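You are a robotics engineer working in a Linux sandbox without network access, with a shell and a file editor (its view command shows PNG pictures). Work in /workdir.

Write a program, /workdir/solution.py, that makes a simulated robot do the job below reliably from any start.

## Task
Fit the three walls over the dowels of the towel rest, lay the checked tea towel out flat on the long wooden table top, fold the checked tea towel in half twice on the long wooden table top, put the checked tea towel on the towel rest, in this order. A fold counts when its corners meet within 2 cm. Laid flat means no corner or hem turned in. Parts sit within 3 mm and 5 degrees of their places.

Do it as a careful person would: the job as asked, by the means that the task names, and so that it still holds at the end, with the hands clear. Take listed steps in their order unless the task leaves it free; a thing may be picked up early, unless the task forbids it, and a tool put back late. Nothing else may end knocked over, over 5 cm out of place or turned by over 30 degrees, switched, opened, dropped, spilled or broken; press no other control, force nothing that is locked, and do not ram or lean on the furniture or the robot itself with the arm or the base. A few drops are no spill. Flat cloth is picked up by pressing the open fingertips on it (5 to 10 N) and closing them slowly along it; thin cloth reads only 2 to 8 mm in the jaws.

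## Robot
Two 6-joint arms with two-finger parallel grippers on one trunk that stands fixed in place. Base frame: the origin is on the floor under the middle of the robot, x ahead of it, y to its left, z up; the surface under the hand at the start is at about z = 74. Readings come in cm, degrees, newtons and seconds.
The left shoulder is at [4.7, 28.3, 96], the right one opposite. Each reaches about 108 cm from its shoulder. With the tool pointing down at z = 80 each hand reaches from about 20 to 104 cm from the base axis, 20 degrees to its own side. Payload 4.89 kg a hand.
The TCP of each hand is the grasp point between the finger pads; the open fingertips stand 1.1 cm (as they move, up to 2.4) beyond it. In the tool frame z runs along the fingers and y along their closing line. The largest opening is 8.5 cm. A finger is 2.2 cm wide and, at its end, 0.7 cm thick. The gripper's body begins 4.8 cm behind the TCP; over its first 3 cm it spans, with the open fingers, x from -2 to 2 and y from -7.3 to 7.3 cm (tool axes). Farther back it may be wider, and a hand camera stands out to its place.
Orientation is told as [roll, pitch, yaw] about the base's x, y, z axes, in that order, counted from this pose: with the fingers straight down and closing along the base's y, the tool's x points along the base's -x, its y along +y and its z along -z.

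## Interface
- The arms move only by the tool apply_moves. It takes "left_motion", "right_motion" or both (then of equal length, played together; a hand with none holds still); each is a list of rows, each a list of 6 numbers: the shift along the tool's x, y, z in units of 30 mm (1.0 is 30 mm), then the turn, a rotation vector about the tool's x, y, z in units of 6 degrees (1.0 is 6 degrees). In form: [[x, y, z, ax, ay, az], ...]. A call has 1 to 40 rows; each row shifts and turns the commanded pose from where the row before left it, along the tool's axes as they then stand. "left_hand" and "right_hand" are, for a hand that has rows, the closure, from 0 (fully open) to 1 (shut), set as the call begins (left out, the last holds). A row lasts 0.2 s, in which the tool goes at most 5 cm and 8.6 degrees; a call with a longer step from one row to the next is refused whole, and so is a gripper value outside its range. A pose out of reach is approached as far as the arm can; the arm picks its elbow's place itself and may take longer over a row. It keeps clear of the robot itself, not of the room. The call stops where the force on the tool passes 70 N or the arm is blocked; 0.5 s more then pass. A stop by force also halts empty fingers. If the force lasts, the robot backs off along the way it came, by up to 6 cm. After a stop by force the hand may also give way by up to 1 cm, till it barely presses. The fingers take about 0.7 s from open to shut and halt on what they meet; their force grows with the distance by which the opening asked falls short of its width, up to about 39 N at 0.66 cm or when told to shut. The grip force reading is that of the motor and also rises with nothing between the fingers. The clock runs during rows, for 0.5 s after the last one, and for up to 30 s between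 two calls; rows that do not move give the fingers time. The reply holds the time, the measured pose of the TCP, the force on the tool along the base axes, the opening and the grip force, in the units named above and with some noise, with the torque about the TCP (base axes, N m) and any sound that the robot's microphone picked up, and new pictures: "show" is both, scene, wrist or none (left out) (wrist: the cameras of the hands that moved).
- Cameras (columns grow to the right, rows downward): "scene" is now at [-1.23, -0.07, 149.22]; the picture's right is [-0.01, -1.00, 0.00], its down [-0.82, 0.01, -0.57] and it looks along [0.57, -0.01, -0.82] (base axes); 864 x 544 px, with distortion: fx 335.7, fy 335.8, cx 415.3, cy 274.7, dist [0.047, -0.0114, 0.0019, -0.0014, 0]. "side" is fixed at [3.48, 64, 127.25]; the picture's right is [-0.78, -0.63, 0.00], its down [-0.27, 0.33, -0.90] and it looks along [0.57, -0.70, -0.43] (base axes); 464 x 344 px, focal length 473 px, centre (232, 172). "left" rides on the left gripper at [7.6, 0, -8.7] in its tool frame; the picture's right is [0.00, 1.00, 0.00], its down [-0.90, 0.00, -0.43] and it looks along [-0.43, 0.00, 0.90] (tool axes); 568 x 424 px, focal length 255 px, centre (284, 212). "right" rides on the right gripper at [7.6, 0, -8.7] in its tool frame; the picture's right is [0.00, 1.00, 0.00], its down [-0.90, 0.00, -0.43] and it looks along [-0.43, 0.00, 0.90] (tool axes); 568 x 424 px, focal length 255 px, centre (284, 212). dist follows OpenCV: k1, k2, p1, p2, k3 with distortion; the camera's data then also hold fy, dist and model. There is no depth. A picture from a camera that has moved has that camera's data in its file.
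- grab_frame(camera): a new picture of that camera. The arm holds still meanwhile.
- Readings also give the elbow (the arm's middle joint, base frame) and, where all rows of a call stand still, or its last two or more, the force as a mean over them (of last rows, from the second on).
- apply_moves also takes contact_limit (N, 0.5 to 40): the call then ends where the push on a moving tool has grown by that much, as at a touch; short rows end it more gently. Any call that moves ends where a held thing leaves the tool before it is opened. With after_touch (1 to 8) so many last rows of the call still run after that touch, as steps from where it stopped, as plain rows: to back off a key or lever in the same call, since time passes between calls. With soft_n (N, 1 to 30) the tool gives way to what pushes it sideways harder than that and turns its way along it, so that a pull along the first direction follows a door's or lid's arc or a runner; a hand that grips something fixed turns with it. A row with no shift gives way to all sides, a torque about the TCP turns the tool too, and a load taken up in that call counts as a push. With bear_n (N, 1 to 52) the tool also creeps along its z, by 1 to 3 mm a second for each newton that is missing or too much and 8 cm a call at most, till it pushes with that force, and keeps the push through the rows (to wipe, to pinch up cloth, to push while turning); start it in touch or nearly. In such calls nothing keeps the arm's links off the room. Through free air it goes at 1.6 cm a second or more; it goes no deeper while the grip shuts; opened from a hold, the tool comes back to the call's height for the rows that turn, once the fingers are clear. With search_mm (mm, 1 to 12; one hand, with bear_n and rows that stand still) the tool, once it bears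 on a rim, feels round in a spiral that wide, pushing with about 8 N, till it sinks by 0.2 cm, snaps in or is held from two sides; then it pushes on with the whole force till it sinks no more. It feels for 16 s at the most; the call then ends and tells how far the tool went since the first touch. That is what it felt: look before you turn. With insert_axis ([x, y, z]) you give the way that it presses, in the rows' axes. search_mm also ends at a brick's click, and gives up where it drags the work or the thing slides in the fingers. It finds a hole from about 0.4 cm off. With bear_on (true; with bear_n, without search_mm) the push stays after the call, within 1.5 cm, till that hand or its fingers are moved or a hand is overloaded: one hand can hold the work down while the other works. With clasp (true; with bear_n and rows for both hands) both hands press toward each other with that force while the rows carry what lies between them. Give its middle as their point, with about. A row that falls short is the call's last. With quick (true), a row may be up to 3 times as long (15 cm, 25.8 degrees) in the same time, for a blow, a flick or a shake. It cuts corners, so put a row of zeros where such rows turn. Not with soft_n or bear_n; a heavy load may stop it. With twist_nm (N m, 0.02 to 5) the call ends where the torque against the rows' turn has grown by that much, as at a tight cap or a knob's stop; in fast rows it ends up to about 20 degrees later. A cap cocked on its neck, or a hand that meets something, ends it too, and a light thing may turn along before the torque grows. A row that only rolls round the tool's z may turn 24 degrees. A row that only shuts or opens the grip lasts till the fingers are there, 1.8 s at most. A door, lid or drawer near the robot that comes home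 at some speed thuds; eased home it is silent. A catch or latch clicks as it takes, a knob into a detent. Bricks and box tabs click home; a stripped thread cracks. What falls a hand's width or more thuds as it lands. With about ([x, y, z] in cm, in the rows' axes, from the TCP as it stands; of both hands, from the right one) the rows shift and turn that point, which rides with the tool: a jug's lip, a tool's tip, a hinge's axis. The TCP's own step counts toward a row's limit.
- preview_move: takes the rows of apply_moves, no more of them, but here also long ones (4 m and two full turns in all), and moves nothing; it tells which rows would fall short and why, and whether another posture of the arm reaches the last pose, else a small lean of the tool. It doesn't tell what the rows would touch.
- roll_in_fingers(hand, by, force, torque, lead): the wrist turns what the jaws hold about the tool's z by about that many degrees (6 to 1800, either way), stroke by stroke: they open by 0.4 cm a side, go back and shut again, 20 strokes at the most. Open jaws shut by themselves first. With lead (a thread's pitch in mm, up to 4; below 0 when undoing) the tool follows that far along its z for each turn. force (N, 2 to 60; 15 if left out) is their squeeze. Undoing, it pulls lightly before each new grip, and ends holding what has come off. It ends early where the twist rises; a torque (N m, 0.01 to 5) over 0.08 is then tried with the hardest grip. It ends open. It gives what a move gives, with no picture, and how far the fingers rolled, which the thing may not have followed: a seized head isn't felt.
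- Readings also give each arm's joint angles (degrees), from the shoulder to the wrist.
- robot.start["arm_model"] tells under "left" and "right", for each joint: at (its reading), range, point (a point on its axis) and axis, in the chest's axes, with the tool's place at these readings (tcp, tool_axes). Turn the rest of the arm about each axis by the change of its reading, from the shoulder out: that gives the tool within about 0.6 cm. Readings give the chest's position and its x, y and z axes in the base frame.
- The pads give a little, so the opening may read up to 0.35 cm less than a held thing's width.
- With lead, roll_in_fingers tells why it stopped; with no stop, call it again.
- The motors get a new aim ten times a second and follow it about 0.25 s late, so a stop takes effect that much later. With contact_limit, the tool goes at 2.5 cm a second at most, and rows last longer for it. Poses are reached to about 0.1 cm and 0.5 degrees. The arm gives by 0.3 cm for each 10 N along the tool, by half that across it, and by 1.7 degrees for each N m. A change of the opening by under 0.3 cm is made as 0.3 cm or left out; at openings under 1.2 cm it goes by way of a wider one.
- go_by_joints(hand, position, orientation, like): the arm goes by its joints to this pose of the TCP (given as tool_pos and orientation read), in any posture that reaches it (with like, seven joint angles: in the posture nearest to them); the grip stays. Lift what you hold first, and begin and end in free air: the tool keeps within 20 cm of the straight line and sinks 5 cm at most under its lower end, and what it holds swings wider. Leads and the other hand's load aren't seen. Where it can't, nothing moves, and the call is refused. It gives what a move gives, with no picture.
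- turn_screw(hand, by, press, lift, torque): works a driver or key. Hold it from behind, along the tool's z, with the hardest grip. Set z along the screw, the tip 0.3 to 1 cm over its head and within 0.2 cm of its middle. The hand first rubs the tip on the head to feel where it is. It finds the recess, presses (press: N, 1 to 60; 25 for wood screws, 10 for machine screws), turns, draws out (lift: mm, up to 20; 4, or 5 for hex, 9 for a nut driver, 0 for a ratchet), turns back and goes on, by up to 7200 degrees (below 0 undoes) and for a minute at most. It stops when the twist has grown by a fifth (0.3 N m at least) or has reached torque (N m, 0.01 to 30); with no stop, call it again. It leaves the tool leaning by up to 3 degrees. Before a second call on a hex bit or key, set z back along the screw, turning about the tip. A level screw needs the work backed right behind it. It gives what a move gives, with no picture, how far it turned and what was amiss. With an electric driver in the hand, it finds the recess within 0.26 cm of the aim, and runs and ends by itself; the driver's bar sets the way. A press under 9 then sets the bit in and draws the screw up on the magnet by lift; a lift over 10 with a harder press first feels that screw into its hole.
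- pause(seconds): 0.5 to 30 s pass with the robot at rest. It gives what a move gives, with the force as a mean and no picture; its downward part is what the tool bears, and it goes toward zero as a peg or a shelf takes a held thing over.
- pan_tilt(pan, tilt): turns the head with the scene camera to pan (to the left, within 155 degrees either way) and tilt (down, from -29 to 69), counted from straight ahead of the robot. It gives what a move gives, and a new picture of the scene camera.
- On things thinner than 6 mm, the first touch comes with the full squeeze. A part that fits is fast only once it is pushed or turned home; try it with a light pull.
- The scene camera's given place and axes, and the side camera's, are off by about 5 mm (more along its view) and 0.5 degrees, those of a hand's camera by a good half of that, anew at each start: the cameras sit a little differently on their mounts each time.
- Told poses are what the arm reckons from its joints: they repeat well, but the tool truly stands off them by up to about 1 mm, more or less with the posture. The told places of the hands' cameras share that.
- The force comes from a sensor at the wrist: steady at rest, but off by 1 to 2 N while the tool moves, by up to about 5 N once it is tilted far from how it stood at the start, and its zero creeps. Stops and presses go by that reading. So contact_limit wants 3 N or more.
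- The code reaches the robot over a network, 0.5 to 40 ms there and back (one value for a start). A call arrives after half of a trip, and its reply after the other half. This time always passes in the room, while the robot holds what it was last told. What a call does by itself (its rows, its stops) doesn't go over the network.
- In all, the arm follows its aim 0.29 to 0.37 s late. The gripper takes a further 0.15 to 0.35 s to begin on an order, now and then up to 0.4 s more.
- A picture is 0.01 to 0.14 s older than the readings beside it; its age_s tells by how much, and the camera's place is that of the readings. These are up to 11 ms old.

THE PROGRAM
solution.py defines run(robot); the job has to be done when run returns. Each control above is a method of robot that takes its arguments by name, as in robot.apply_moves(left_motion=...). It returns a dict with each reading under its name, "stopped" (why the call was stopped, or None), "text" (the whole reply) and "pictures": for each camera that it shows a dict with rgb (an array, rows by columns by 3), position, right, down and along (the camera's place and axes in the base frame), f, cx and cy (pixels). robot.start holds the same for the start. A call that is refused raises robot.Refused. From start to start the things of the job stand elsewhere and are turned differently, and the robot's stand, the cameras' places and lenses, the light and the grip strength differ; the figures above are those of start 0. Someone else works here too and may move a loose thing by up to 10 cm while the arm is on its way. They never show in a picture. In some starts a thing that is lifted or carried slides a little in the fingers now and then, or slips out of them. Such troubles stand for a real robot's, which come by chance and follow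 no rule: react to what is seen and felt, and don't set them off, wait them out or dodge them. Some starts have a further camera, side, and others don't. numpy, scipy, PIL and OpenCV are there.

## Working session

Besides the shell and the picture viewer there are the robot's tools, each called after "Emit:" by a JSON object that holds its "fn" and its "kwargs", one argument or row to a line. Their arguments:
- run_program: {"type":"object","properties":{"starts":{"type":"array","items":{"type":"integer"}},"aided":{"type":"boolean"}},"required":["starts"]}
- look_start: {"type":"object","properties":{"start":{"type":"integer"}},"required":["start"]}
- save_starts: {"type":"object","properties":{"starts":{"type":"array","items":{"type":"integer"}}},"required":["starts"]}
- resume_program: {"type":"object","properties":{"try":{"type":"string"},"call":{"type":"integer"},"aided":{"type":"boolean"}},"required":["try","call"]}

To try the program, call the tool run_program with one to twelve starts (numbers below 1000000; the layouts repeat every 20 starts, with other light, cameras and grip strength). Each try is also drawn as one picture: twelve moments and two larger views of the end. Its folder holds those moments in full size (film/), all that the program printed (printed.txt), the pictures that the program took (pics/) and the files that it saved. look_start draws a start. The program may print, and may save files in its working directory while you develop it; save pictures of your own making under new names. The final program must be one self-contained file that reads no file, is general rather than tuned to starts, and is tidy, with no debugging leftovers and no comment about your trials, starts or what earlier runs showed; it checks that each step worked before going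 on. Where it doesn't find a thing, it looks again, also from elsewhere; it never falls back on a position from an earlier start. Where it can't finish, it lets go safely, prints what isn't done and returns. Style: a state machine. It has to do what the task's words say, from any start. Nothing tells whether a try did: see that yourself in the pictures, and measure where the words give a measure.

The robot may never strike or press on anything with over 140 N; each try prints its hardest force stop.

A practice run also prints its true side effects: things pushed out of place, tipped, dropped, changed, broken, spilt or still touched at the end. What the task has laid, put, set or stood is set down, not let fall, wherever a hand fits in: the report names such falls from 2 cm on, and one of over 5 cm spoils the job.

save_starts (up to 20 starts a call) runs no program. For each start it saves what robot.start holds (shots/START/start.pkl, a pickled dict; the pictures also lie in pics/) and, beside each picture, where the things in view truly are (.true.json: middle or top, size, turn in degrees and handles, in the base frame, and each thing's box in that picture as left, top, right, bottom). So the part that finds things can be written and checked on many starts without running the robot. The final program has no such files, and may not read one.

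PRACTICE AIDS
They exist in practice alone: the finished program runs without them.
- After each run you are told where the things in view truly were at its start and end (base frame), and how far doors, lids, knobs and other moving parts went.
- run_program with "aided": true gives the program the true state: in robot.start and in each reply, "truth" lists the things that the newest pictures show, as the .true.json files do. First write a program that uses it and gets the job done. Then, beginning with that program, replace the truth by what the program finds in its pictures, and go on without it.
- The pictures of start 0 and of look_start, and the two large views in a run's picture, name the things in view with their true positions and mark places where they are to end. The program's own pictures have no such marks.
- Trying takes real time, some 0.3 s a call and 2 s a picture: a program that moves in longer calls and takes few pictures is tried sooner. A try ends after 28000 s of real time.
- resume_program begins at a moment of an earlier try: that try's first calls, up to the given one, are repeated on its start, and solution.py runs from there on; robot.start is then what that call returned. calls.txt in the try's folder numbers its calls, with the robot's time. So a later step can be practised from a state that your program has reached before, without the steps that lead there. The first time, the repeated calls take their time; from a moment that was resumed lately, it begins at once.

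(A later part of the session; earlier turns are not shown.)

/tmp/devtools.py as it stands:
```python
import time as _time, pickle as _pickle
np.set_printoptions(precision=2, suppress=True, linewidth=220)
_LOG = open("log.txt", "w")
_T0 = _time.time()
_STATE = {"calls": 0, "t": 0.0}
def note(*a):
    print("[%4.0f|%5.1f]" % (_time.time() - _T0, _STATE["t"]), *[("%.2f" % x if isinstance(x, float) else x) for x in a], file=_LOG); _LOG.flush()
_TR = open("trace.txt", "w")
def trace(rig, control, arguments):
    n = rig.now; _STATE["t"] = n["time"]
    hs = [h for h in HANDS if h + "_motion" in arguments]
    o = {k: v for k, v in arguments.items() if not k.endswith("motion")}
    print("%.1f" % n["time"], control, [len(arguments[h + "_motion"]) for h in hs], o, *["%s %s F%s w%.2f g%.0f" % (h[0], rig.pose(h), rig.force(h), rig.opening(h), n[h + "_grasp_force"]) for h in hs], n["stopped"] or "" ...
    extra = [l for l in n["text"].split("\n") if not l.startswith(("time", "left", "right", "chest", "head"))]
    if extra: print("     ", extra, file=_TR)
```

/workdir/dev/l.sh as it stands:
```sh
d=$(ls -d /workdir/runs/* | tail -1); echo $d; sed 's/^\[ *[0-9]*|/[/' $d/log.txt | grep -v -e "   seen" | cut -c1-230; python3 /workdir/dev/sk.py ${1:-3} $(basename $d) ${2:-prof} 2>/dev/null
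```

Emit:
{"fn": "run_program", "kwargs": {
  "starts": [0,1,6,10,16,19],
  "aided": true
}}

```text
start 0: the program ran to its end; ended at 374 s after 237 calls; force stops 0; side effects: none; picture: runs/041_start0/film.png
truly, at the start (base frame, cm): towel rest middle [59.5, -20.5, 75.5], turned -85.0 degrees; long wall middle [42.9, -20.7, 75.8], turned -92.0 degrees; short wall middle [38.6, -25.6, 75.8], turned -88.0 degrees; short wall middle [32.8, -13.7, 75.8], turned -99.0 degrees; checked tea towel middle [58.2, 27.0, 76.5], its own corners [[62.2, 36.5, 76.3], [50.5, 26.9, 75.8], [50.6, 21.5, 77.7], [67.2, 25.4, 74.1]], 21% lying open; long wooden table top top [64.0, 10.0, 74.0], turned 90.0 degrees; towel rest top [58.6, -20.6, 75.2], turned -85.0 degrees; sponge box middle [64.0, -55.5, 75.8], turned -90.0 degrees; descaler box middle [54.5, -48.0, 75.4], turned 0.0 degrees; scourer box middle [51.5, -56.5, 75.9], turned 0.0 degrees; towel rest leaflet middle [86.9, -10.6, 87.3], turned -89.0 degrees; glove box middle [41.0, -48.0, 75.3], turned 0.0 degrees; dish soap box middle [39.0, -56.5, 75.5], turned 0.0 degrees; brown carton left top flap middle [57.0, -73.0, 74.9], turned to 0.0 degrees (shut 90.0, open 0.0)
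truly, at the end (base frame, cm): towel rest middle [59.4, -20.4, 75.5], turned -85.0 degrees; long wall middle [70.4, -19.5, 77.0], turned -85.0 degrees; short wall middle [57.3, -5.8, 77.0], turned 5.0 degrees; short wall middle [59.7, -35.2, 77.0], turned 5.0 degrees; checked tea towel middle [58.2, 27.0, 76.5], its own corners [[62.2, 36.5, 76.3], [50.5, 26.9, 75.8], [50.6, 21.5, 77.7], [67.2, 25.4, 74.1]], 21% lying open; long wooden table top top [64.0, 10.0, 74.0], turned 90.0 degrees; towel rest top [58.5, -20.5, 75.2], turned -85.0 degrees; towel rest leaflet middle [86.9, -10.6, 87.3], turned -89.0 degrees; descaler box middle [54.5, -48.0, 75.4], turned 0.0 degrees; cutlery cup middle [63.5, 67.5, 78.3], turned -90.0 degrees; glass tier middle [49.0, 74.8, 76.1], turned -90.0 degrees; glove box middle [41.0, -48.0, 75.3], turned 0.0 degrees; sponge box middle [64.0, -55.5, 75.8], turned -90.0 degrees
truly, parts that move: brown carton left top flap turns from 90 (shut) to 0 (open) degrees: 0 at the start, 0 to 0 on the way, 0 at the end; brown carton left wall turns from 90 (shut) to 0 (open) degrees: 2 at the start, 2 to 2 on the way, 2 at the end; brown carton left bottom flap turns from 90 (shut) to 0 (open) degrees: 0 at the start, 0 to 0 on the way, 0 at the end; brown carton front bottom flap turns from 90 (shut) to 0 (open) degrees: 0 at the start, 0 to 0 on the way, 0 at the end; brown carton front top flap turns from 90 (shut) to 0 (open) degrees: 0 at the start, 0 to 0 on the way, 0 at the end
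fitted {0, 1, 2} setbacks 3

start 1: the program ran to its end; ended at 224 s after 161 calls; force stops 0; side effects: none; picture: runs/041_start1/film.png
truly, at the start (base frame, cm): towel rest middle [50.6, -16.2, 75.5], turned -89.0 degrees; long wall middle [33.7, -23.0, 75.8], turned -84.0 degrees; short wall middle [27.5, -26.2, 75.8], turned -91.0 degrees; short wall middle [22.8, -29.7, 75.8], turned -90.0 degrees; checked tea towel middle [49.0, 15.9, 76.1], its own corners [[47.9, 25.1, 76.9], [43.0, 11.6, 74.1], [45.2, 6.5, 75.9], [58.1, 23.8, 74.1]], 23% lying open; long wooden table top top [54.0, 5.0, 74.0], turned 90.0 degrees; towel rest top [49.7, -16.2, 75.2], turned -89.0 degrees; towel rest leaflet middle [76.7, -14.4, 87.3], turned -87.0 degrees; descaler box middle [44.5, -53.0, 75.4], turned 0.0 degrees
truly, at the end (base frame, cm): towel rest middle [50.6, -16.2, 75.5], turned -89.0 degrees; long wall middle [61.7, -16.0, 77.0], turned -89.0 degrees; short wall middle [49.5, -1.3, 77.0], turned 1.0 degrees; short wall middle [49.9, -31.0, 77.0], turned 1.0 degrees; checked tea towel middle [49.0, 15.9, 76.1], its own corners [[47.9, 25.1, 76.9], [43.0, 11.6, 74.1], [45.2, 6.5, 75.9], [58.1, 23.8, 74.1]], 23% lying open; long wooden table top top [54.0, 5.0, 74.0], turned 90.0 degrees; towel rest top [49.7, -16.2, 75.2], turned -89.0 degrees; towel rest leaflet middle [76.7, -14.4, 87.3], turned -87.0 degrees; cutlery cup middle [53.5, 62.5, 78.3], turned -90.0 degrees; drying peg middle [53.5, 69.4, 77.4], turned -90.0 degrees; glass tier middle [39.0, 69.8, 76.1], turned -90.0 degrees; drying peg middle [53.5, 75.2, 77.4], turned -90.0 degrees
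truly, parts that move: brown carton left top flap turns from 90 (shut) to 0 (open) degrees: 0 at the start, 0 to 0 on the way, 0 at the end; brown carton left wall turns from 90 (shut) to 0 (open) degrees: 2 at the start, 2 to 2 on the way, 2 at the end; brown carton front top flap turns from 90 (shut) to 0 (open) degrees: 0 at the start, 0 to 0 on the way, 0 at the end
fitted {0, 1, 2} setbacks 0

start 6: the program ran to its end; ended at 417 s after 277 calls; force stops 0; side effects: none; picture: runs/041_start6/film.png
truly, at the start (base frame, cm): towel rest middle [63.9, -26.7, 75.5], turned 89.0 degrees; long wall middle [47.6, -37.2, 75.8], turned -88.0 degrees; short wall middle [43.0, -41.1, 75.8], turned -88.0 degrees; short wall middle [38.4, -35.5, 75.8], turned -85.0 degrees; checked tea towel middle [67.5, 4.6, 76.2], its own corners [[68.3, 15.1, 76.2], [57.4, 0.4, 74.1], [62.6, -2.1, 76.3], [78.1, 10.3, 74.1]], 27% lying open; long wooden table top top [69.0, -10.0, 74.0], turned 90.0 degrees; towel rest top [64.8, -26.7, 75.2], turned 89.0 degrees; descaler box middle [59.5, -68.0, 75.4], turned 0.0 degrees; towel rest leaflet middle [88.5, -17.5, 87.3], turned -90.0 degrees; glove box middle [46.0, -68.0, 75.3], turned 0.0 degrees; sponge box middle [69.0, -75.5, 75.8], turned -90.0 degrees; scourer box middle [56.5, -76.5, 75.9], turned 0.0 degrees
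truly, at the end (base frame, cm): towel rest middle [62.7, -27.1, 75.5], turned 86.0 degrees; long wall middle [51.6, -26.2, 77.0], turned -94.0 degrees; short wall middle [62.5, -41.9, 77.0], turned -4.0 degrees; short wall middle [64.7, -12.4, 77.0], turned -4.0 degrees; checked tea towel middle [67.5, 4.6, 76.2], its own corners [[68.3, 15.1, 76.2], [57.4, 0.4, 74.1], [62.6, -2.1, 76.3], [78.1, 10.3, 74.1]], 27% lying open; long wooden table top top [69.0, -10.0, 74.0], turned 90.0 degrees; towel rest top [63.6, -27.1, 75.2], turned 86.0 degrees; towel rest leaflet middle [88.5, -17.5, 87.3], turned -90.0 degrees; glass tier middle [54.0, 54.8, 76.1], turned -90.0 degrees; cutlery cup middle [68.5, 47.5, 78.3], turned -90.0 degrees; drying peg middle [68.5, 54.4, 77.4], turned -90.0 degrees; drying peg middle [68.5, 60.2, 77.4], turned -90.0 degrees; corner cap middle [45.5, 77.9, 75.1], turned -90.0 degrees; drying peg middle [68.5, 66.0, 77.4], turned -90.0 degrees
truly, parts that move: brown carton left bottom flap turns from 90 (shut) to 0 (open) degrees: 0 at the start, 0 to 0 on the way, 0 at the end; brown carton left wall turns from 90 (shut) to 0 (open) degrees: 2 at the start, 2 to 2 on the way, 2 at the end
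fitted {0, 1, 2} setbacks 4

start 10: the program ran to its end; ended at 184 s after 118 calls; force stops 0; side effects: none; picture: runs/041_start10/film.png
truly, at the start (base frame, cm): towel rest middle [80.9, -15.0, 75.5], turned 84.0 degrees; long wall middle [62.3, -25.8, 75.8], turned -90.0 degrees; short wall middle [58.5, -27.5, 75.8], turned -89.0 degrees; short wall middle [52.4, -21.6, 75.8], turned -91.0 degrees; checked tea towel middle [73.9, 22.5, 76.0], its own corners [[74.0, 32.3, 76.0], [69.5, 17.6, 74.1], [70.0, 14.9, 77.4], [84.1, 29.0, 74.1]], 23% lying open; long wooden table top top [84.0, 5.0, 74.0], turned 90.0 degrees; towel rest top [81.8, -15.1, 75.2], turned 84.0 degrees; glove box middle [61.0, -53.0, 75.3], turned 0.0 degrees
truly, at the end (base frame, cm): towel rest middle [80.7, -14.9, 75.5], turned 83.0 degrees; long wall middle [69.7, -13.6, 77.0], turned -97.0 degrees; short wall middle [79.9, -29.7, 77.0], turned -7.0 degrees; short wall middle [83.4, -0.2, 77.0], turned -7.0 degrees; checked tea towel middle [73.9, 22.5, 76.0], its own corners [[74.0, 32.3, 76.0], [69.5, 17.6, 74.1], [70.0, 14.9, 77.4], [84.1, 29.0, 74.1]], 23% lying open; long wooden table top top [84.0, 5.0, 74.0], turned 90.0 degrees; towel rest top [81.6, -15.0, 75.2], turned 83.0 degrees; towel rest leaflet middle [106.0, -15.8, 87.3], turned -90.0 degrees
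truly, parts that move: brown carton left bottom flap turns from 90 (shut) to 0 (open) degrees: 0 at the start, 0 to 0 on the way, 0 at the end; brown carton front bottom flap turns from 90 (shut) to 0 (open) degrees: 0 at the start, 0 to 0 on the way, 0 at the end; brown carton left wall turns from 90 (shut) to 0 (open) degrees: 2 at the start, 2 to 2 on the way, 2 at the end
fitted {0, 1, 2} setbacks 0

start 16: the program ran to its end; ended at 234 s after 159 calls; force stops 0; side effects: none; picture: runs/041_start16/film.png
truly, at the start (base frame, cm): towel rest middle [49.7, -23.6, 75.5], turned 85.0 degrees; long wall middle [33.7, -31.9, 75.8], turned -92.0 degrees; short wall middle [28.9, -32.8, 75.8], turned -87.0 degrees; short wall middle [23.3, -25.8, 75.8], turned 88.0 degrees; checked tea towel middle [53.7, 13.5, 76.4], its own corners [[56.1, 23.5, 76.2], [44.6, 13.2, 74.3], [46.9, 8.5, 78.7], [65.7, 12.0, 74.1]], 24% lying open; long wooden table top top [54.0, -5.0, 74.0], turned 90.0 degrees; towel rest top [50.6, -23.7, 75.2], turned 85.0 degrees; towel rest leaflet middle [76.2, -30.2, 87.3], turned -86.0 degrees; sponge box middle [54.0, -70.5, 75.8], turned -90.0 degrees; descaler box middle [44.5, -63.0, 75.4], turned 0.0 degrees; scourer box middle [41.5, -71.5, 75.9], turned 0.0 degrees; glove box middle [31.0, -63.0, 75.3], turned 0.0 degrees
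truly, at the end (base frame, cm): towel rest middle [49.7, -23.5, 75.5], turned 86.0 degrees; long wall middle [38.7, -22.7, 77.0], turned -94.0 degrees; short wall middle [49.6, -38.4, 77.0], turned -4.0 degrees; short wall middle [51.7, -8.8, 77.0], turned 176.0 degrees; checked tea towel middle [53.7, 13.5, 76.4], its own corners [[56.1, 23.5, 76.2], [44.6, 13.2, 74.3], [46.9, 8.5, 78.7], [65.7, 12.0, 74.1]], 24% lying open; long wooden table top top [54.0, -5.0, 74.0], turned 90.0 degrees; towel rest top [50.6, -23.6, 75.2], turned 86.0 degrees; cutlery cup middle [53.5, 52.5, 78.3], turned -90.0 degrees; towel rest leaflet middle [76.2, -30.2, 87.3], turned -86.0 degrees; drying peg middle [53.5, 59.4, 77.4], turned -90.0 degrees; glass tier middle [39.0, 59.8, 76.1], turned -90.0 degrees; drying peg middle [53.5, 65.2, 77.4], turned -90.0 degrees; drying peg middle [53.5, 71.0, 77.4], turned -90.0 degrees
truly, parts that move: brown carton left top flap turns from 90 (shut) to 0 (open) degrees: 0 at the start, 0 to 0 on the way, 0 at the end; brown carton left wall turns from 90 (shut) to 0 (open) degrees: 2 at the start, 2 to 2 on the way, 2 at the end; brown carton front top flap turns from 90 (shut) to 0 (open) degrees: 0 at the start, 0 to 0 on the way, 0 at the end
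fitted {0, 1, 2} setbacks 0

start 19: the program ran to its end; ended at 174 s after 118 calls; force stops 0; side effects: none; picture: runs/041_start19/film.png
truly, at the start (base frame, cm): towel rest middle [59.2, -17.7, 75.5], turned 91.0 degrees; long wall middle [42.9, -21.3, 75.8], turned -93.0 degrees; short wall middle [38.8, -23.5, 75.8], turned -90.0 degrees; short wall middle [35.4, -23.5, 75.8], turned 90.0 degrees; checked tea towel middle [53.3, 22.9, 76.3], its own corners [[52.3, 33.4, 74.1], [47.5, 18.3, 74.1], [47.9, 16.4, 76.5], [63.2, 26.9, 74.1]], 27% lying open; long wooden table top top [64.0, 5.0, 74.0], turned 90.0 degrees; towel rest top [60.1, -17.7, 75.2], turned 91.0 degrees; descaler box middle [54.5, -53.0, 75.4], turned 0.0 degrees; sponge box middle [64.0, -60.5, 75.8], turned -90.0 degrees; towel rest leaflet middle [85.5, -20.7, 87.3], turned -93.0 degrees; scourer box middle [51.5, -61.5, 75.9], turned 0.0 degrees; glove box middle [41.0, -53.0, 75.3], turned 0.0 degrees
truly, at the end (base frame, cm): towel rest middle [59.3, -17.7, 75.5], turned 91.0 degrees; long wall middle [48.1, -17.9, 77.0], turned -88.0 degrees; short wall middle [60.5, -32.4, 77.0], turned 1.0 degrees; short wall middle [59.8, -2.9, 77.0], turned -178.0 degrees; checked tea towel middle [53.3, 22.9, 76.3], its own corners [[52.3, 33.4, 74.1], [47.5, 18.3, 74.1], [47.9, 16.4, 76.5], [63.2, 26.9, 74.1]], 27% lying open; long wooden table top top [64.0, 5.0, 74.0], turned 90.0 degrees; towel rest top [60.2, -17.7, 75.2], turned 91.0 degrees; towel rest leaflet middle [85.5, -20.7, 87.3], turned -93.0 degrees; glass tier middle [49.0, 69.8, 76.1], turned -90.0 degrees; cutlery cup middle [63.5, 62.5, 78.3], turned -90.0 degrees; drying peg middle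 [63.5, 69.4, 77.4], turned -90.0 degrees
truly, parts that move: brown carton left wall turns from 90 (shut) to 0 (open) degrees: 2 at the start, 2 to 2 on the way, 2 at the end; brown carton left bottom flap turns from 90 (shut) to 0 (open) degrees: 0 at the start, 0 to 0 on the way, 0 at the end; brown carton left top flap turns from 90 (shut) to 0 (open) degrees: 0 at the start, 0 to 0 on the way, 0 at the end
fitted {0, 1, 2} setbacks 0
```

```bash
cd /workdir; for d in runs/041*; do echo == $d; sed 's/^\[ *[0-9]*|/[/; s/array(//g' $d/log.txt | grep -v -e inspect -e "walls \[" -e pressed | cut -c1-190; done
```

```text
== runs/041_start0
[  5.1] rest [ 59.61 -20.17 -84.5 ] 27.93
[ 35.9] calibrated left [-0.17  0.07  0.01  0.15  0.12 -0.75] [ 59.54 -20.52 -84.74] 0.04 [4, 6, 3, 3, 3, 4, 3]
[ 62.6] calibrated right [ 0.   -0.29  0.22 -0.08  0.   -0.05] [ 59.61 -20.46 -84.8 ] 0.06 [6, 6, 6, 5, 5, 5, 5]
[ 84.5] aim dowel off [0.04 0.04] hole in tool [-8.33  0.11] wall dir -0.15 turn 0.31
[ 88.6] inserted [-0.03 -0.01  0.    0.19  0.2   0.02] [-1.4 -0.4  6.8] [-0.14, 0.08, -0.02]
[116.2]    short right [ 48.62 -16.76  83.54 -39.    -0.     0.  ] [57.66 -8.8  83.5   5.23  0.    0.  ]  joints allow a turn about the tool's z of: [120.0, -230.0]
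chest position: [0.01, -0.02, 96.01]
chest axes: [[1.0, 0.0, -0.0001], [0.0, 1.0, 0.0], [0.0001, 0.0, 1.0]]
head pan, tilt: [-0.5, 55.4]
stopped in row 7 (right hand): the held thing left the tool; the commanded pose is now the measured one
[116.2] SETBACK the right hand did not get where it was sent
[134.4] stray short [ 41.52 -21.35 102.  ] upright [] [('l', [70.6, -19.5, 77.0], -85.0, 0), ('s', [41.5, -21.6, 74.8], -78.0, 90), ('s', [32.8, -13.7, 75.8], -99.0, 0)]
[141.2] shift [ 41.52 -21.35 102.  ] 3.60 0 0.00 7.80 [-0.05 -0.04  0.    0.   -0.    0.  ]
[143.6] closed 3.61 [-0.3  0.   0.2]
[154.8] handover 1.61 3.61 [-0.9 -0.5 -1.3] [ 0.   0.6 -1.5]
[197.5] aim dowel off [-0.02  0.  ] hole in tool [-6.87  0.08] wall dir 0.03 turn -0.08
[202.0] inserted [ 0.02 -0.01 -0.02  0.08  0.1   0.01] [-0.1  0.4  0. ] [-0.03, -0.13, 0.02]
[227.6]    short right [ 32.82 -13.79  83.47 -98.9   -0.27   0.24] [ 32.86 -13.73  83.52 -98.9   -0.4    0.06] ht joints allow a turn about the tool's z of: [50.0, -300.0]
chest position: [0.0, -0.02, 96.01]
chest axes: [[1.0, 0.0, 0.0001], [0.0, 1.0, 0.0], [-0.0001, 0.0, 1.0]]
head pan, tilt: [-0.5, 55.4]
stopped in row 3 (right hand): the held thing left the tool; the commanded pose is now the measured one
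[227.6] SETBACK the right hand did not get where it was sent
[248.3] stray short [ 30.78 -13.34  81.  ] upright [] [('l', [70.6, -19.5, 77.0], -85.0, 0), ('s', [57.4, -5.9, 77.0], 5.0, 180), ('s', [30.0, -13.4, 74.8], -99.0, 90)]
[259.0] shift [ 30.78 -13.34  81.  ] 3.60 0 0.00 7.80 [ 0.03 -0.03  0.54 -0.2   0.1  -0.02]
[261.8] closed 0.00 [-4.5 -0.7 21.3]
[265.4] SETBACK the wall did not come squarely into the fingers
[286.3] stray short [ 32.26 -17.82  81.  ] upright [] [('l', [70.6, -19.5, 77.0], -85.0, 0), ('s', [57.4, -5.9, 77.0], 5.0, 180), ('s', [31.6, -18.0, 74.8], -99.0, 90)]
[295.8] shift [ 32.26 -17.82  81.  ] 3.60 0 0.00 7.80 [ 0.07 -0.    0.02  0.   -0.05 -0.3 ]
[298.5] closed 3.61 [ 1.   0.9 -0.6]
[309.8] handover 1.61 3.61 [-0.1  0.6 -1.5] [-0.2 -0.8 -0.8]
[351.5] aim dowel off [-0.12 -0.06] hole in tool [-6.93  0.05] wall dir 0.36 turn -0.47
[357.9] inserted [ 0.01  0.    1.67  0.17  0.32 -0.17] [-0.6 -0.2 -1.3] [0.03, -0.11, -0.01]
[366.3] searched [-0.32  0.22 -0.05  0.17 -0.59 -0.15] [-0.4 -0.6 -0.3]
== runs/041_start1
[  5.3] rest [ 50.4  -15.9  -88.79] 19.32
[ 35.1] calibrated left [-0.08  0.11  0.15 -0.07  0.28 -0.56] [ 50.6  -16.22 -88.93] 0.05 [6, 6, 3, 3, 4, 4, 3]
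[ 61.5] calibrated right [-0.11 -0.34  0.23 -0.08  0.05  0.02] [ 50.51 -16.2  -89.03] 0.05 [6, 6, 6, 5, 4, 4, 5]
[ 83.6] aim dowel off [0.09 0.04] hole in tool [-8.52 -0.04] wall dir -0.00 turn 0.07
[ 87.1] inserted [-0.01 -0.01 -0.01 -0.08 -0.    0.  ] [ 0.  -0.6  0.4] [0.03, 0.02, -0.02]
[111.0] shift [ 27.33 -26.33  89.19] 1.60 0 0.00 2.80 [-0.02  0.03  0.03 -0.17  0.35  0.4 ]
[113.0] closed 1.60 [-0.2 -0.1  3.7]
[147.0] aim dowel off [-0.03  0.09] hole in tool [-7.15  0.  ] wall dir -0.21 turn 0.25
[153.7] inserted [-0.02 -0.   -0.02 -0.15 -0.    0.1 ] [ 0.5 -0.3 -0.1] [0.05, -0.04, 0.03]
[176.0] shift [ 22.67 -29.78  89.59] 1.60 0 0.00 2.80 [-0.03  0.03 -0.03  0.02  0.07 -0.02]
[178.0] closed 1.60 [0.5 1.1 2.3]
[209.2] aim dowel off [ 0.01 -0.1 ] hole in tool [-7.18  0.02] wall dir -0.45 turn 0.87
[215.9] inserted [-0.05  0.05 -0.05 -0.07  0.1   0.1 ] [ 0.7 -0.1  0.3] [0.12, 0.08, -0.04]
== runs/041_start10
[  6.3] rest [ 81.03 -14.78  84.07] 49.64
[ 38.5] calibrated left [ 0.06  0.12 -0.1  -0.04  0.05  0.31] [ 81.   -14.91  84.18] 0.03 [6, 4, 4, 6, 6, 3, 6]
[ 65.9] calibrated right [ 0.22  0.02  0.03 -0.23  0.01  0.15] [ 80.93 -15.02  84.02] 0.03 [6, 5, 6, 5, 4, 5, 6]
[ 86.4] aim dowel off [ 0.01 -0.02] hole in tool [-8.44  0.07] wall dir 0.15 turn -0.54
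[ 93.2] inserted [ 0.01 -0.01 -0.02  0.14  0.01  0.1 ] [-1.3 -0.5  5. ] [-0.01, 0.11, 0.03]
[124.5] aim dowel off [ 0.08 -0.09] hole in tool [-7.13 -0.02] wall dir -0.03 turn 0.21
[130.9] inserted [ 0.03  0.    1.65 -0.11  0.3  -0.03] [ 0.3  0.  -0.3] [0.02, 0.06, -0.01]
[140.1] searched [-0.48  0.21 -0.05 -0.71 -0.54 -0.34] [ 0.2 -0.1 -0.1]
[170.2] aim dowel off [0.05 0.01] hole in tool [-7.11 -0.06] wall dir 0.33 turn -0.52
[176.1] inserted [-0.03  0.   -0.03  0.12 -0.09  0.11] [-1.4 -1.   6.7] [0.05, 0.23, 0.14]
== runs/041_start16
[  5.5] rest [ 49.99 -23.61  85.62] 19.12
[ 36.1] calibrated left [-0.1  -0.02 -0.09  0.03  0.03 -0.32] [ 49.73 -23.59  85.39] 0.04 [6, 6, 5, 6, 5, 5, 6]
[ 62.3] calibrated right [ 0.24  0.05  0.31  0.04 -0.19  0.21] [ 49.69 -23.53  85.23] 0.04 [6, 6, 5, 4, 5, 5, 6]
[ 81.7] aim dowel off [-0.   -0.05] hole in tool [-8.46 -0.  ] wall dir -0.21 turn -0.03
[ 86.0] inserted [ 0.03  0.03 -0.03  0.03  0.1  -0.01] [ 0.   0.7 -1. ] [-0.07, -0.01, 0.02]
[109.7] shift [ 28.9  -32.8   93.68] 1.60 0 0.00 2.80 [ 0.02 -0.09 -0.03  0.11 -0.21 -0.08]
[112.0] closed 1.59 [ 0.3 -0.6  0.4]
[146.2] aim dowel off [-0.03 -0.08] hole in tool [-7.02  0.08] wall dir -0.24 turn 0.10
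[152.3] inserted [ 0.03  0.02  1.61  0.1  -0.09  0.11] [ 0.7  1.  -1.8] [-0.02, 0.05, -0.03]
[163.3] searched [ 0.2   0.12 -0.14  0.5   0.11  0.09] [-0.7  0.8  1.3]
[186.0] shift [ 23.2  -25.74  87.55] 1.60 0 0.00 2.80 [ 0.04 -0.01 -0.08  0.08 -0.04 -0.29]
[188.1] closed 1.59 [-0.1  0.6  0.2]
[220.0] aim dowel off [-0.07  0.07] hole in tool [-7.11  0.09] wall dir -0.39 turn 0.71
[226.8] inserted [-0.04 -0.04 -0.01  0.09 -0.1   0.01] [-0.1 -0.7  0.4] [0.01, 0.03, -0.02]
== runs/041_start19
[  5.5] rest [ 59.58 -17.69  91.75] 29.17
[ 36.2] calibrated left [-0.06 -0.06  0.14  0.11  0.14 -0.23] [ 59.2  -17.65  91.33] 0.04 [6, 6, 6, 5, 4, 4, 6]
[ 63.1] calibrated right [ 0.34  0.03  0.32  0.12 -0.11  0.13] [ 59.28 -17.55  91.36] 0.04 [6, 6, 6, 4, 4, 4, 6]
[ 85.5] aim dowel off [ 0.03 -0.05] hole in tool [-8.34  0.  ] wall dir -0.24 turn 0.57
[ 92.7] inserted [-0.04  0.01  0.    0.03  0.51 -0.19] [-0.2 -0.4 -0.3] [0.09, -0.07, -0.02]
[123.8] aim dowel off [ 0.04 -0.05] hole in tool [-6.99  0.07] wall dir -0.15 turn 0.13
[130.0] inserted [-0.01  0.03  0.01 -0.03 -0.09 -0.3 ] [-0.5 -1.   1.4] [0.18, 0.07, 0.0]
[159.7] aim dowel off [0.05 0.01] hole in tool [-7.1  0.1] wall dir -0.42 turn 0.59
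[162.5] inserted [-0.01 -0.04  1.73 -0.19 -0.1  -0.  ] [-1.3 -0.5 -0.2] [-0.02, -0.14, -0.04]
[166.1] searched [-0.05 -0.07  0.04 -0.09 -0.11  0.2 ] [-0.2  0.  -1.4]
== runs/041_start6
[  6.3] rest [ 63.81 -26.27  88.88] 33.66
[ 37.9] calibrated left [ 0.06  0.49  0.16  0.03  0.2  -0.33] [ 63.86 -26.6   88.91] 0.06 [6, 6, 4, 5, 6, 3, 5]
[ 64.8] calibrated right [ 0.08 -0.12 -0.11 -0.27  0.05  0.13] [ 63.78 -26.67  88.99] 0.05 [6, 6, 5, 5, 4, 4, 6]
[ 86.3]    short right [ 55.79 -23.34  82.32 -91.    -0.1   -0.2 ] [ 55.77 -23.31  82.3  -91.04   0.     0.  ] s allow a turn about the tool's z of: [70.0, -270.0]
chest position: [0.01, -0.01, 96.0]
chest axes: [[1.0, 0.0001, -0.0001], [-0.0001, 1.0, 0.0], [0.0001, 0.0, 1.0]]
head pan, tilt: [-13.1, 51.1]
stopped in row 6 (right hand): the held thing left the tool; the commanded pose is now the measured one
[ 86.3] SETBACK the right hand did not get where it was sent
[106.8] stray long [ 52.91 -30.27  96.  ] upright [] [('l', [55.2, -29.5, 76.0], -91.0, 90), ('s', [43.0, -41.1, 75.8], -88.0, 0), ('s', [38.4, -35.5, 75.8], -85.0, 0)]
[116.6] shift [ 52.91 -30.27  96.  ] 3.60 0 0.00 7.80 [-0.04  0.02  0.49 -0.    0.32 -0.17]
[119.4] closed 0.00 [-0.5 -0.5 18.8]
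[123.0] SETBACK the wall did not come squarely into the fingers
[143.3] stray long [ 53.37 -29.54  90.  ] upright [] [('l', [55.3, -29.5, 76.0], -91.0, 90), ('s', [43.0, -41.1, 75.8], -88.0, 0), ('s', [38.4, -35.5, 75.8], -85.0, 0)]
[153.0] shift [ 53.37 -29.54  90.  ] 3.60 0 0.00 7.80 [ 0.    0.01  0.06  0.   -0.1  -0.1 ]
[155.8] closed 3.63 [5.3 1.1 2.7]
[167.8] handover 1.61 3.61 [-1.6  7.1  0.3] [-1.4 -4.3  5. ]
[196.3] SETBACK the towel rest is not where it was
[204.0] rest [ 62.26 -26.63  88.81] 33.66
[226.7] aim dowel off [ 0.06 -0.05] hole in tool [-8.36 -0.1 ] wall dir -0.00 turn 0.10
[233.2] inserted [ 0.06  0.06  1.78  0.39 -0.    0.  ] [-0.7  0.1 -1.6] [0.01, -0.12, 0.0]
[238.1] searched [ 0.03  0.16  0.79  0.89 -2.    0.31] [0.5 0.  1.7]
[265.7] stray long [ 52.13 -27.33  87.  ] upright [] [('l', [51.4, -26.3, 78.0], -90.0, 4), ('s', [43.0, -41.1, 75.8], -88.0, 0), ('s', [38.4, -35.5, 75.8], -85.0, 0)]
[273.6] shift [ 52.13 -27.33  87.  ] 3.60 0 0.00 7.80 [ 0.08 -0.04  0.03  0.1   0.3  -0.02]
[276.5] closed 1.65 [-0.5  2.9  0.1]
[311.9] aim dowel off [0.09 0.02] hole in tool [-8.38 -0.03] wall dir -0.18 turn 0.10
[319.2] inserted [ 0.    0.02 -0.02 -0.2  -0.2   0.01] [-0.7 -0.2  0.2] [0.02, -0.09, 0.0]
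[345.4]    short right [ 42.81 -41.08  83.41 -88.3   -0.31   0.39] [ 42.95 -41.11  83.48 -88.3   -0.21   0.49] ]
right joints allow a turn about the tool's z of: [100.0, -240.0]
chest position: [0.01, -0.01, 96.0]
chest axes: [[1.0, 0.0, 0.0], [0.0, 1.0, 0.0], [0.0, 0.0, 1.0]]
head pan, tilt: [-13.1, 51.1]
stopped in row 3 (right hand): the held thing left the tool; the commanded pose is now the measured one
[345.4] SETBACK the right hand did not get where it was sent
[374.3] aim dowel off [ 0.04 -0.08] hole in tool [-7.18 -0.05] wall dir -0.18 turn 0.06
[377.7] inserted [ 0.    0.01  0.19 -0.16 -0.19  0.11] [0.1 1.1 0.3] [0.0, -0.01, -0.05]
[404.6] aim dowel off [ 0.   -0.04] hole in tool [-7.19 -0.02] wall dir -0.42 turn 0.82
[409.1] inserted [ 0.04 -0.02  0.   -0.12 -0.31 -0.08] [-2.1 -0.5  0.9] [0.04, -0.1, 0.02]
```

```bash
cd /workdir && wc -l dev/*.py && cat dev/build.py
```

```text
    12 dev/build.py
   379 dev/cloth.py
    92 dev/clothvis.py
   345 dev/core.py
    78 dev/devtools.py
    46 dev/k1.py
     9 dev/last.py
    16 dev/lg.py
    72 dev/mock.py
    20 dev/mont.py
     7 dev/off.py
    19 dev/p1.py
    11 dev/sk.py
    12 dev/w1.py
    37 dev/w2.py
   334 dev/walls.py
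   255 dev/wallvis.py
     9 dev/wr.py
    22 dev/x1.py
    30 dev/x2.py
    32 dev/x3.py
    45 dev/x4.py
    17 dev/xlib.py
  1899 total
import sys,re
parts=['core','wallvis','walls','clothvis','cloth']
main=sys.argv[1]
src=''.join(open(f'/workdir/dev/{p}.py').read() for p in parts)
if main=='final':
    src+=open('/workdir/dev/job.py').read()
    src=''.join(l for l in src.splitlines(True) if not l.rstrip().endswith('# DEV'))
else:
    src+=open('/workdir/dev/job.py').read() if main.startswith('j') else ''
    src+='\n\n'+open('/workdir/dev/devtools.py').read()+open('/workdir/dev/xlib.py').read()+open(f'/workdir/dev/{main}.py').read()+'\n'+'\n'.join(sys.argv[2:])+'\n'
compile(src,'solution.py','exec')
open('/workdir/solution.py','w').write(src)
```

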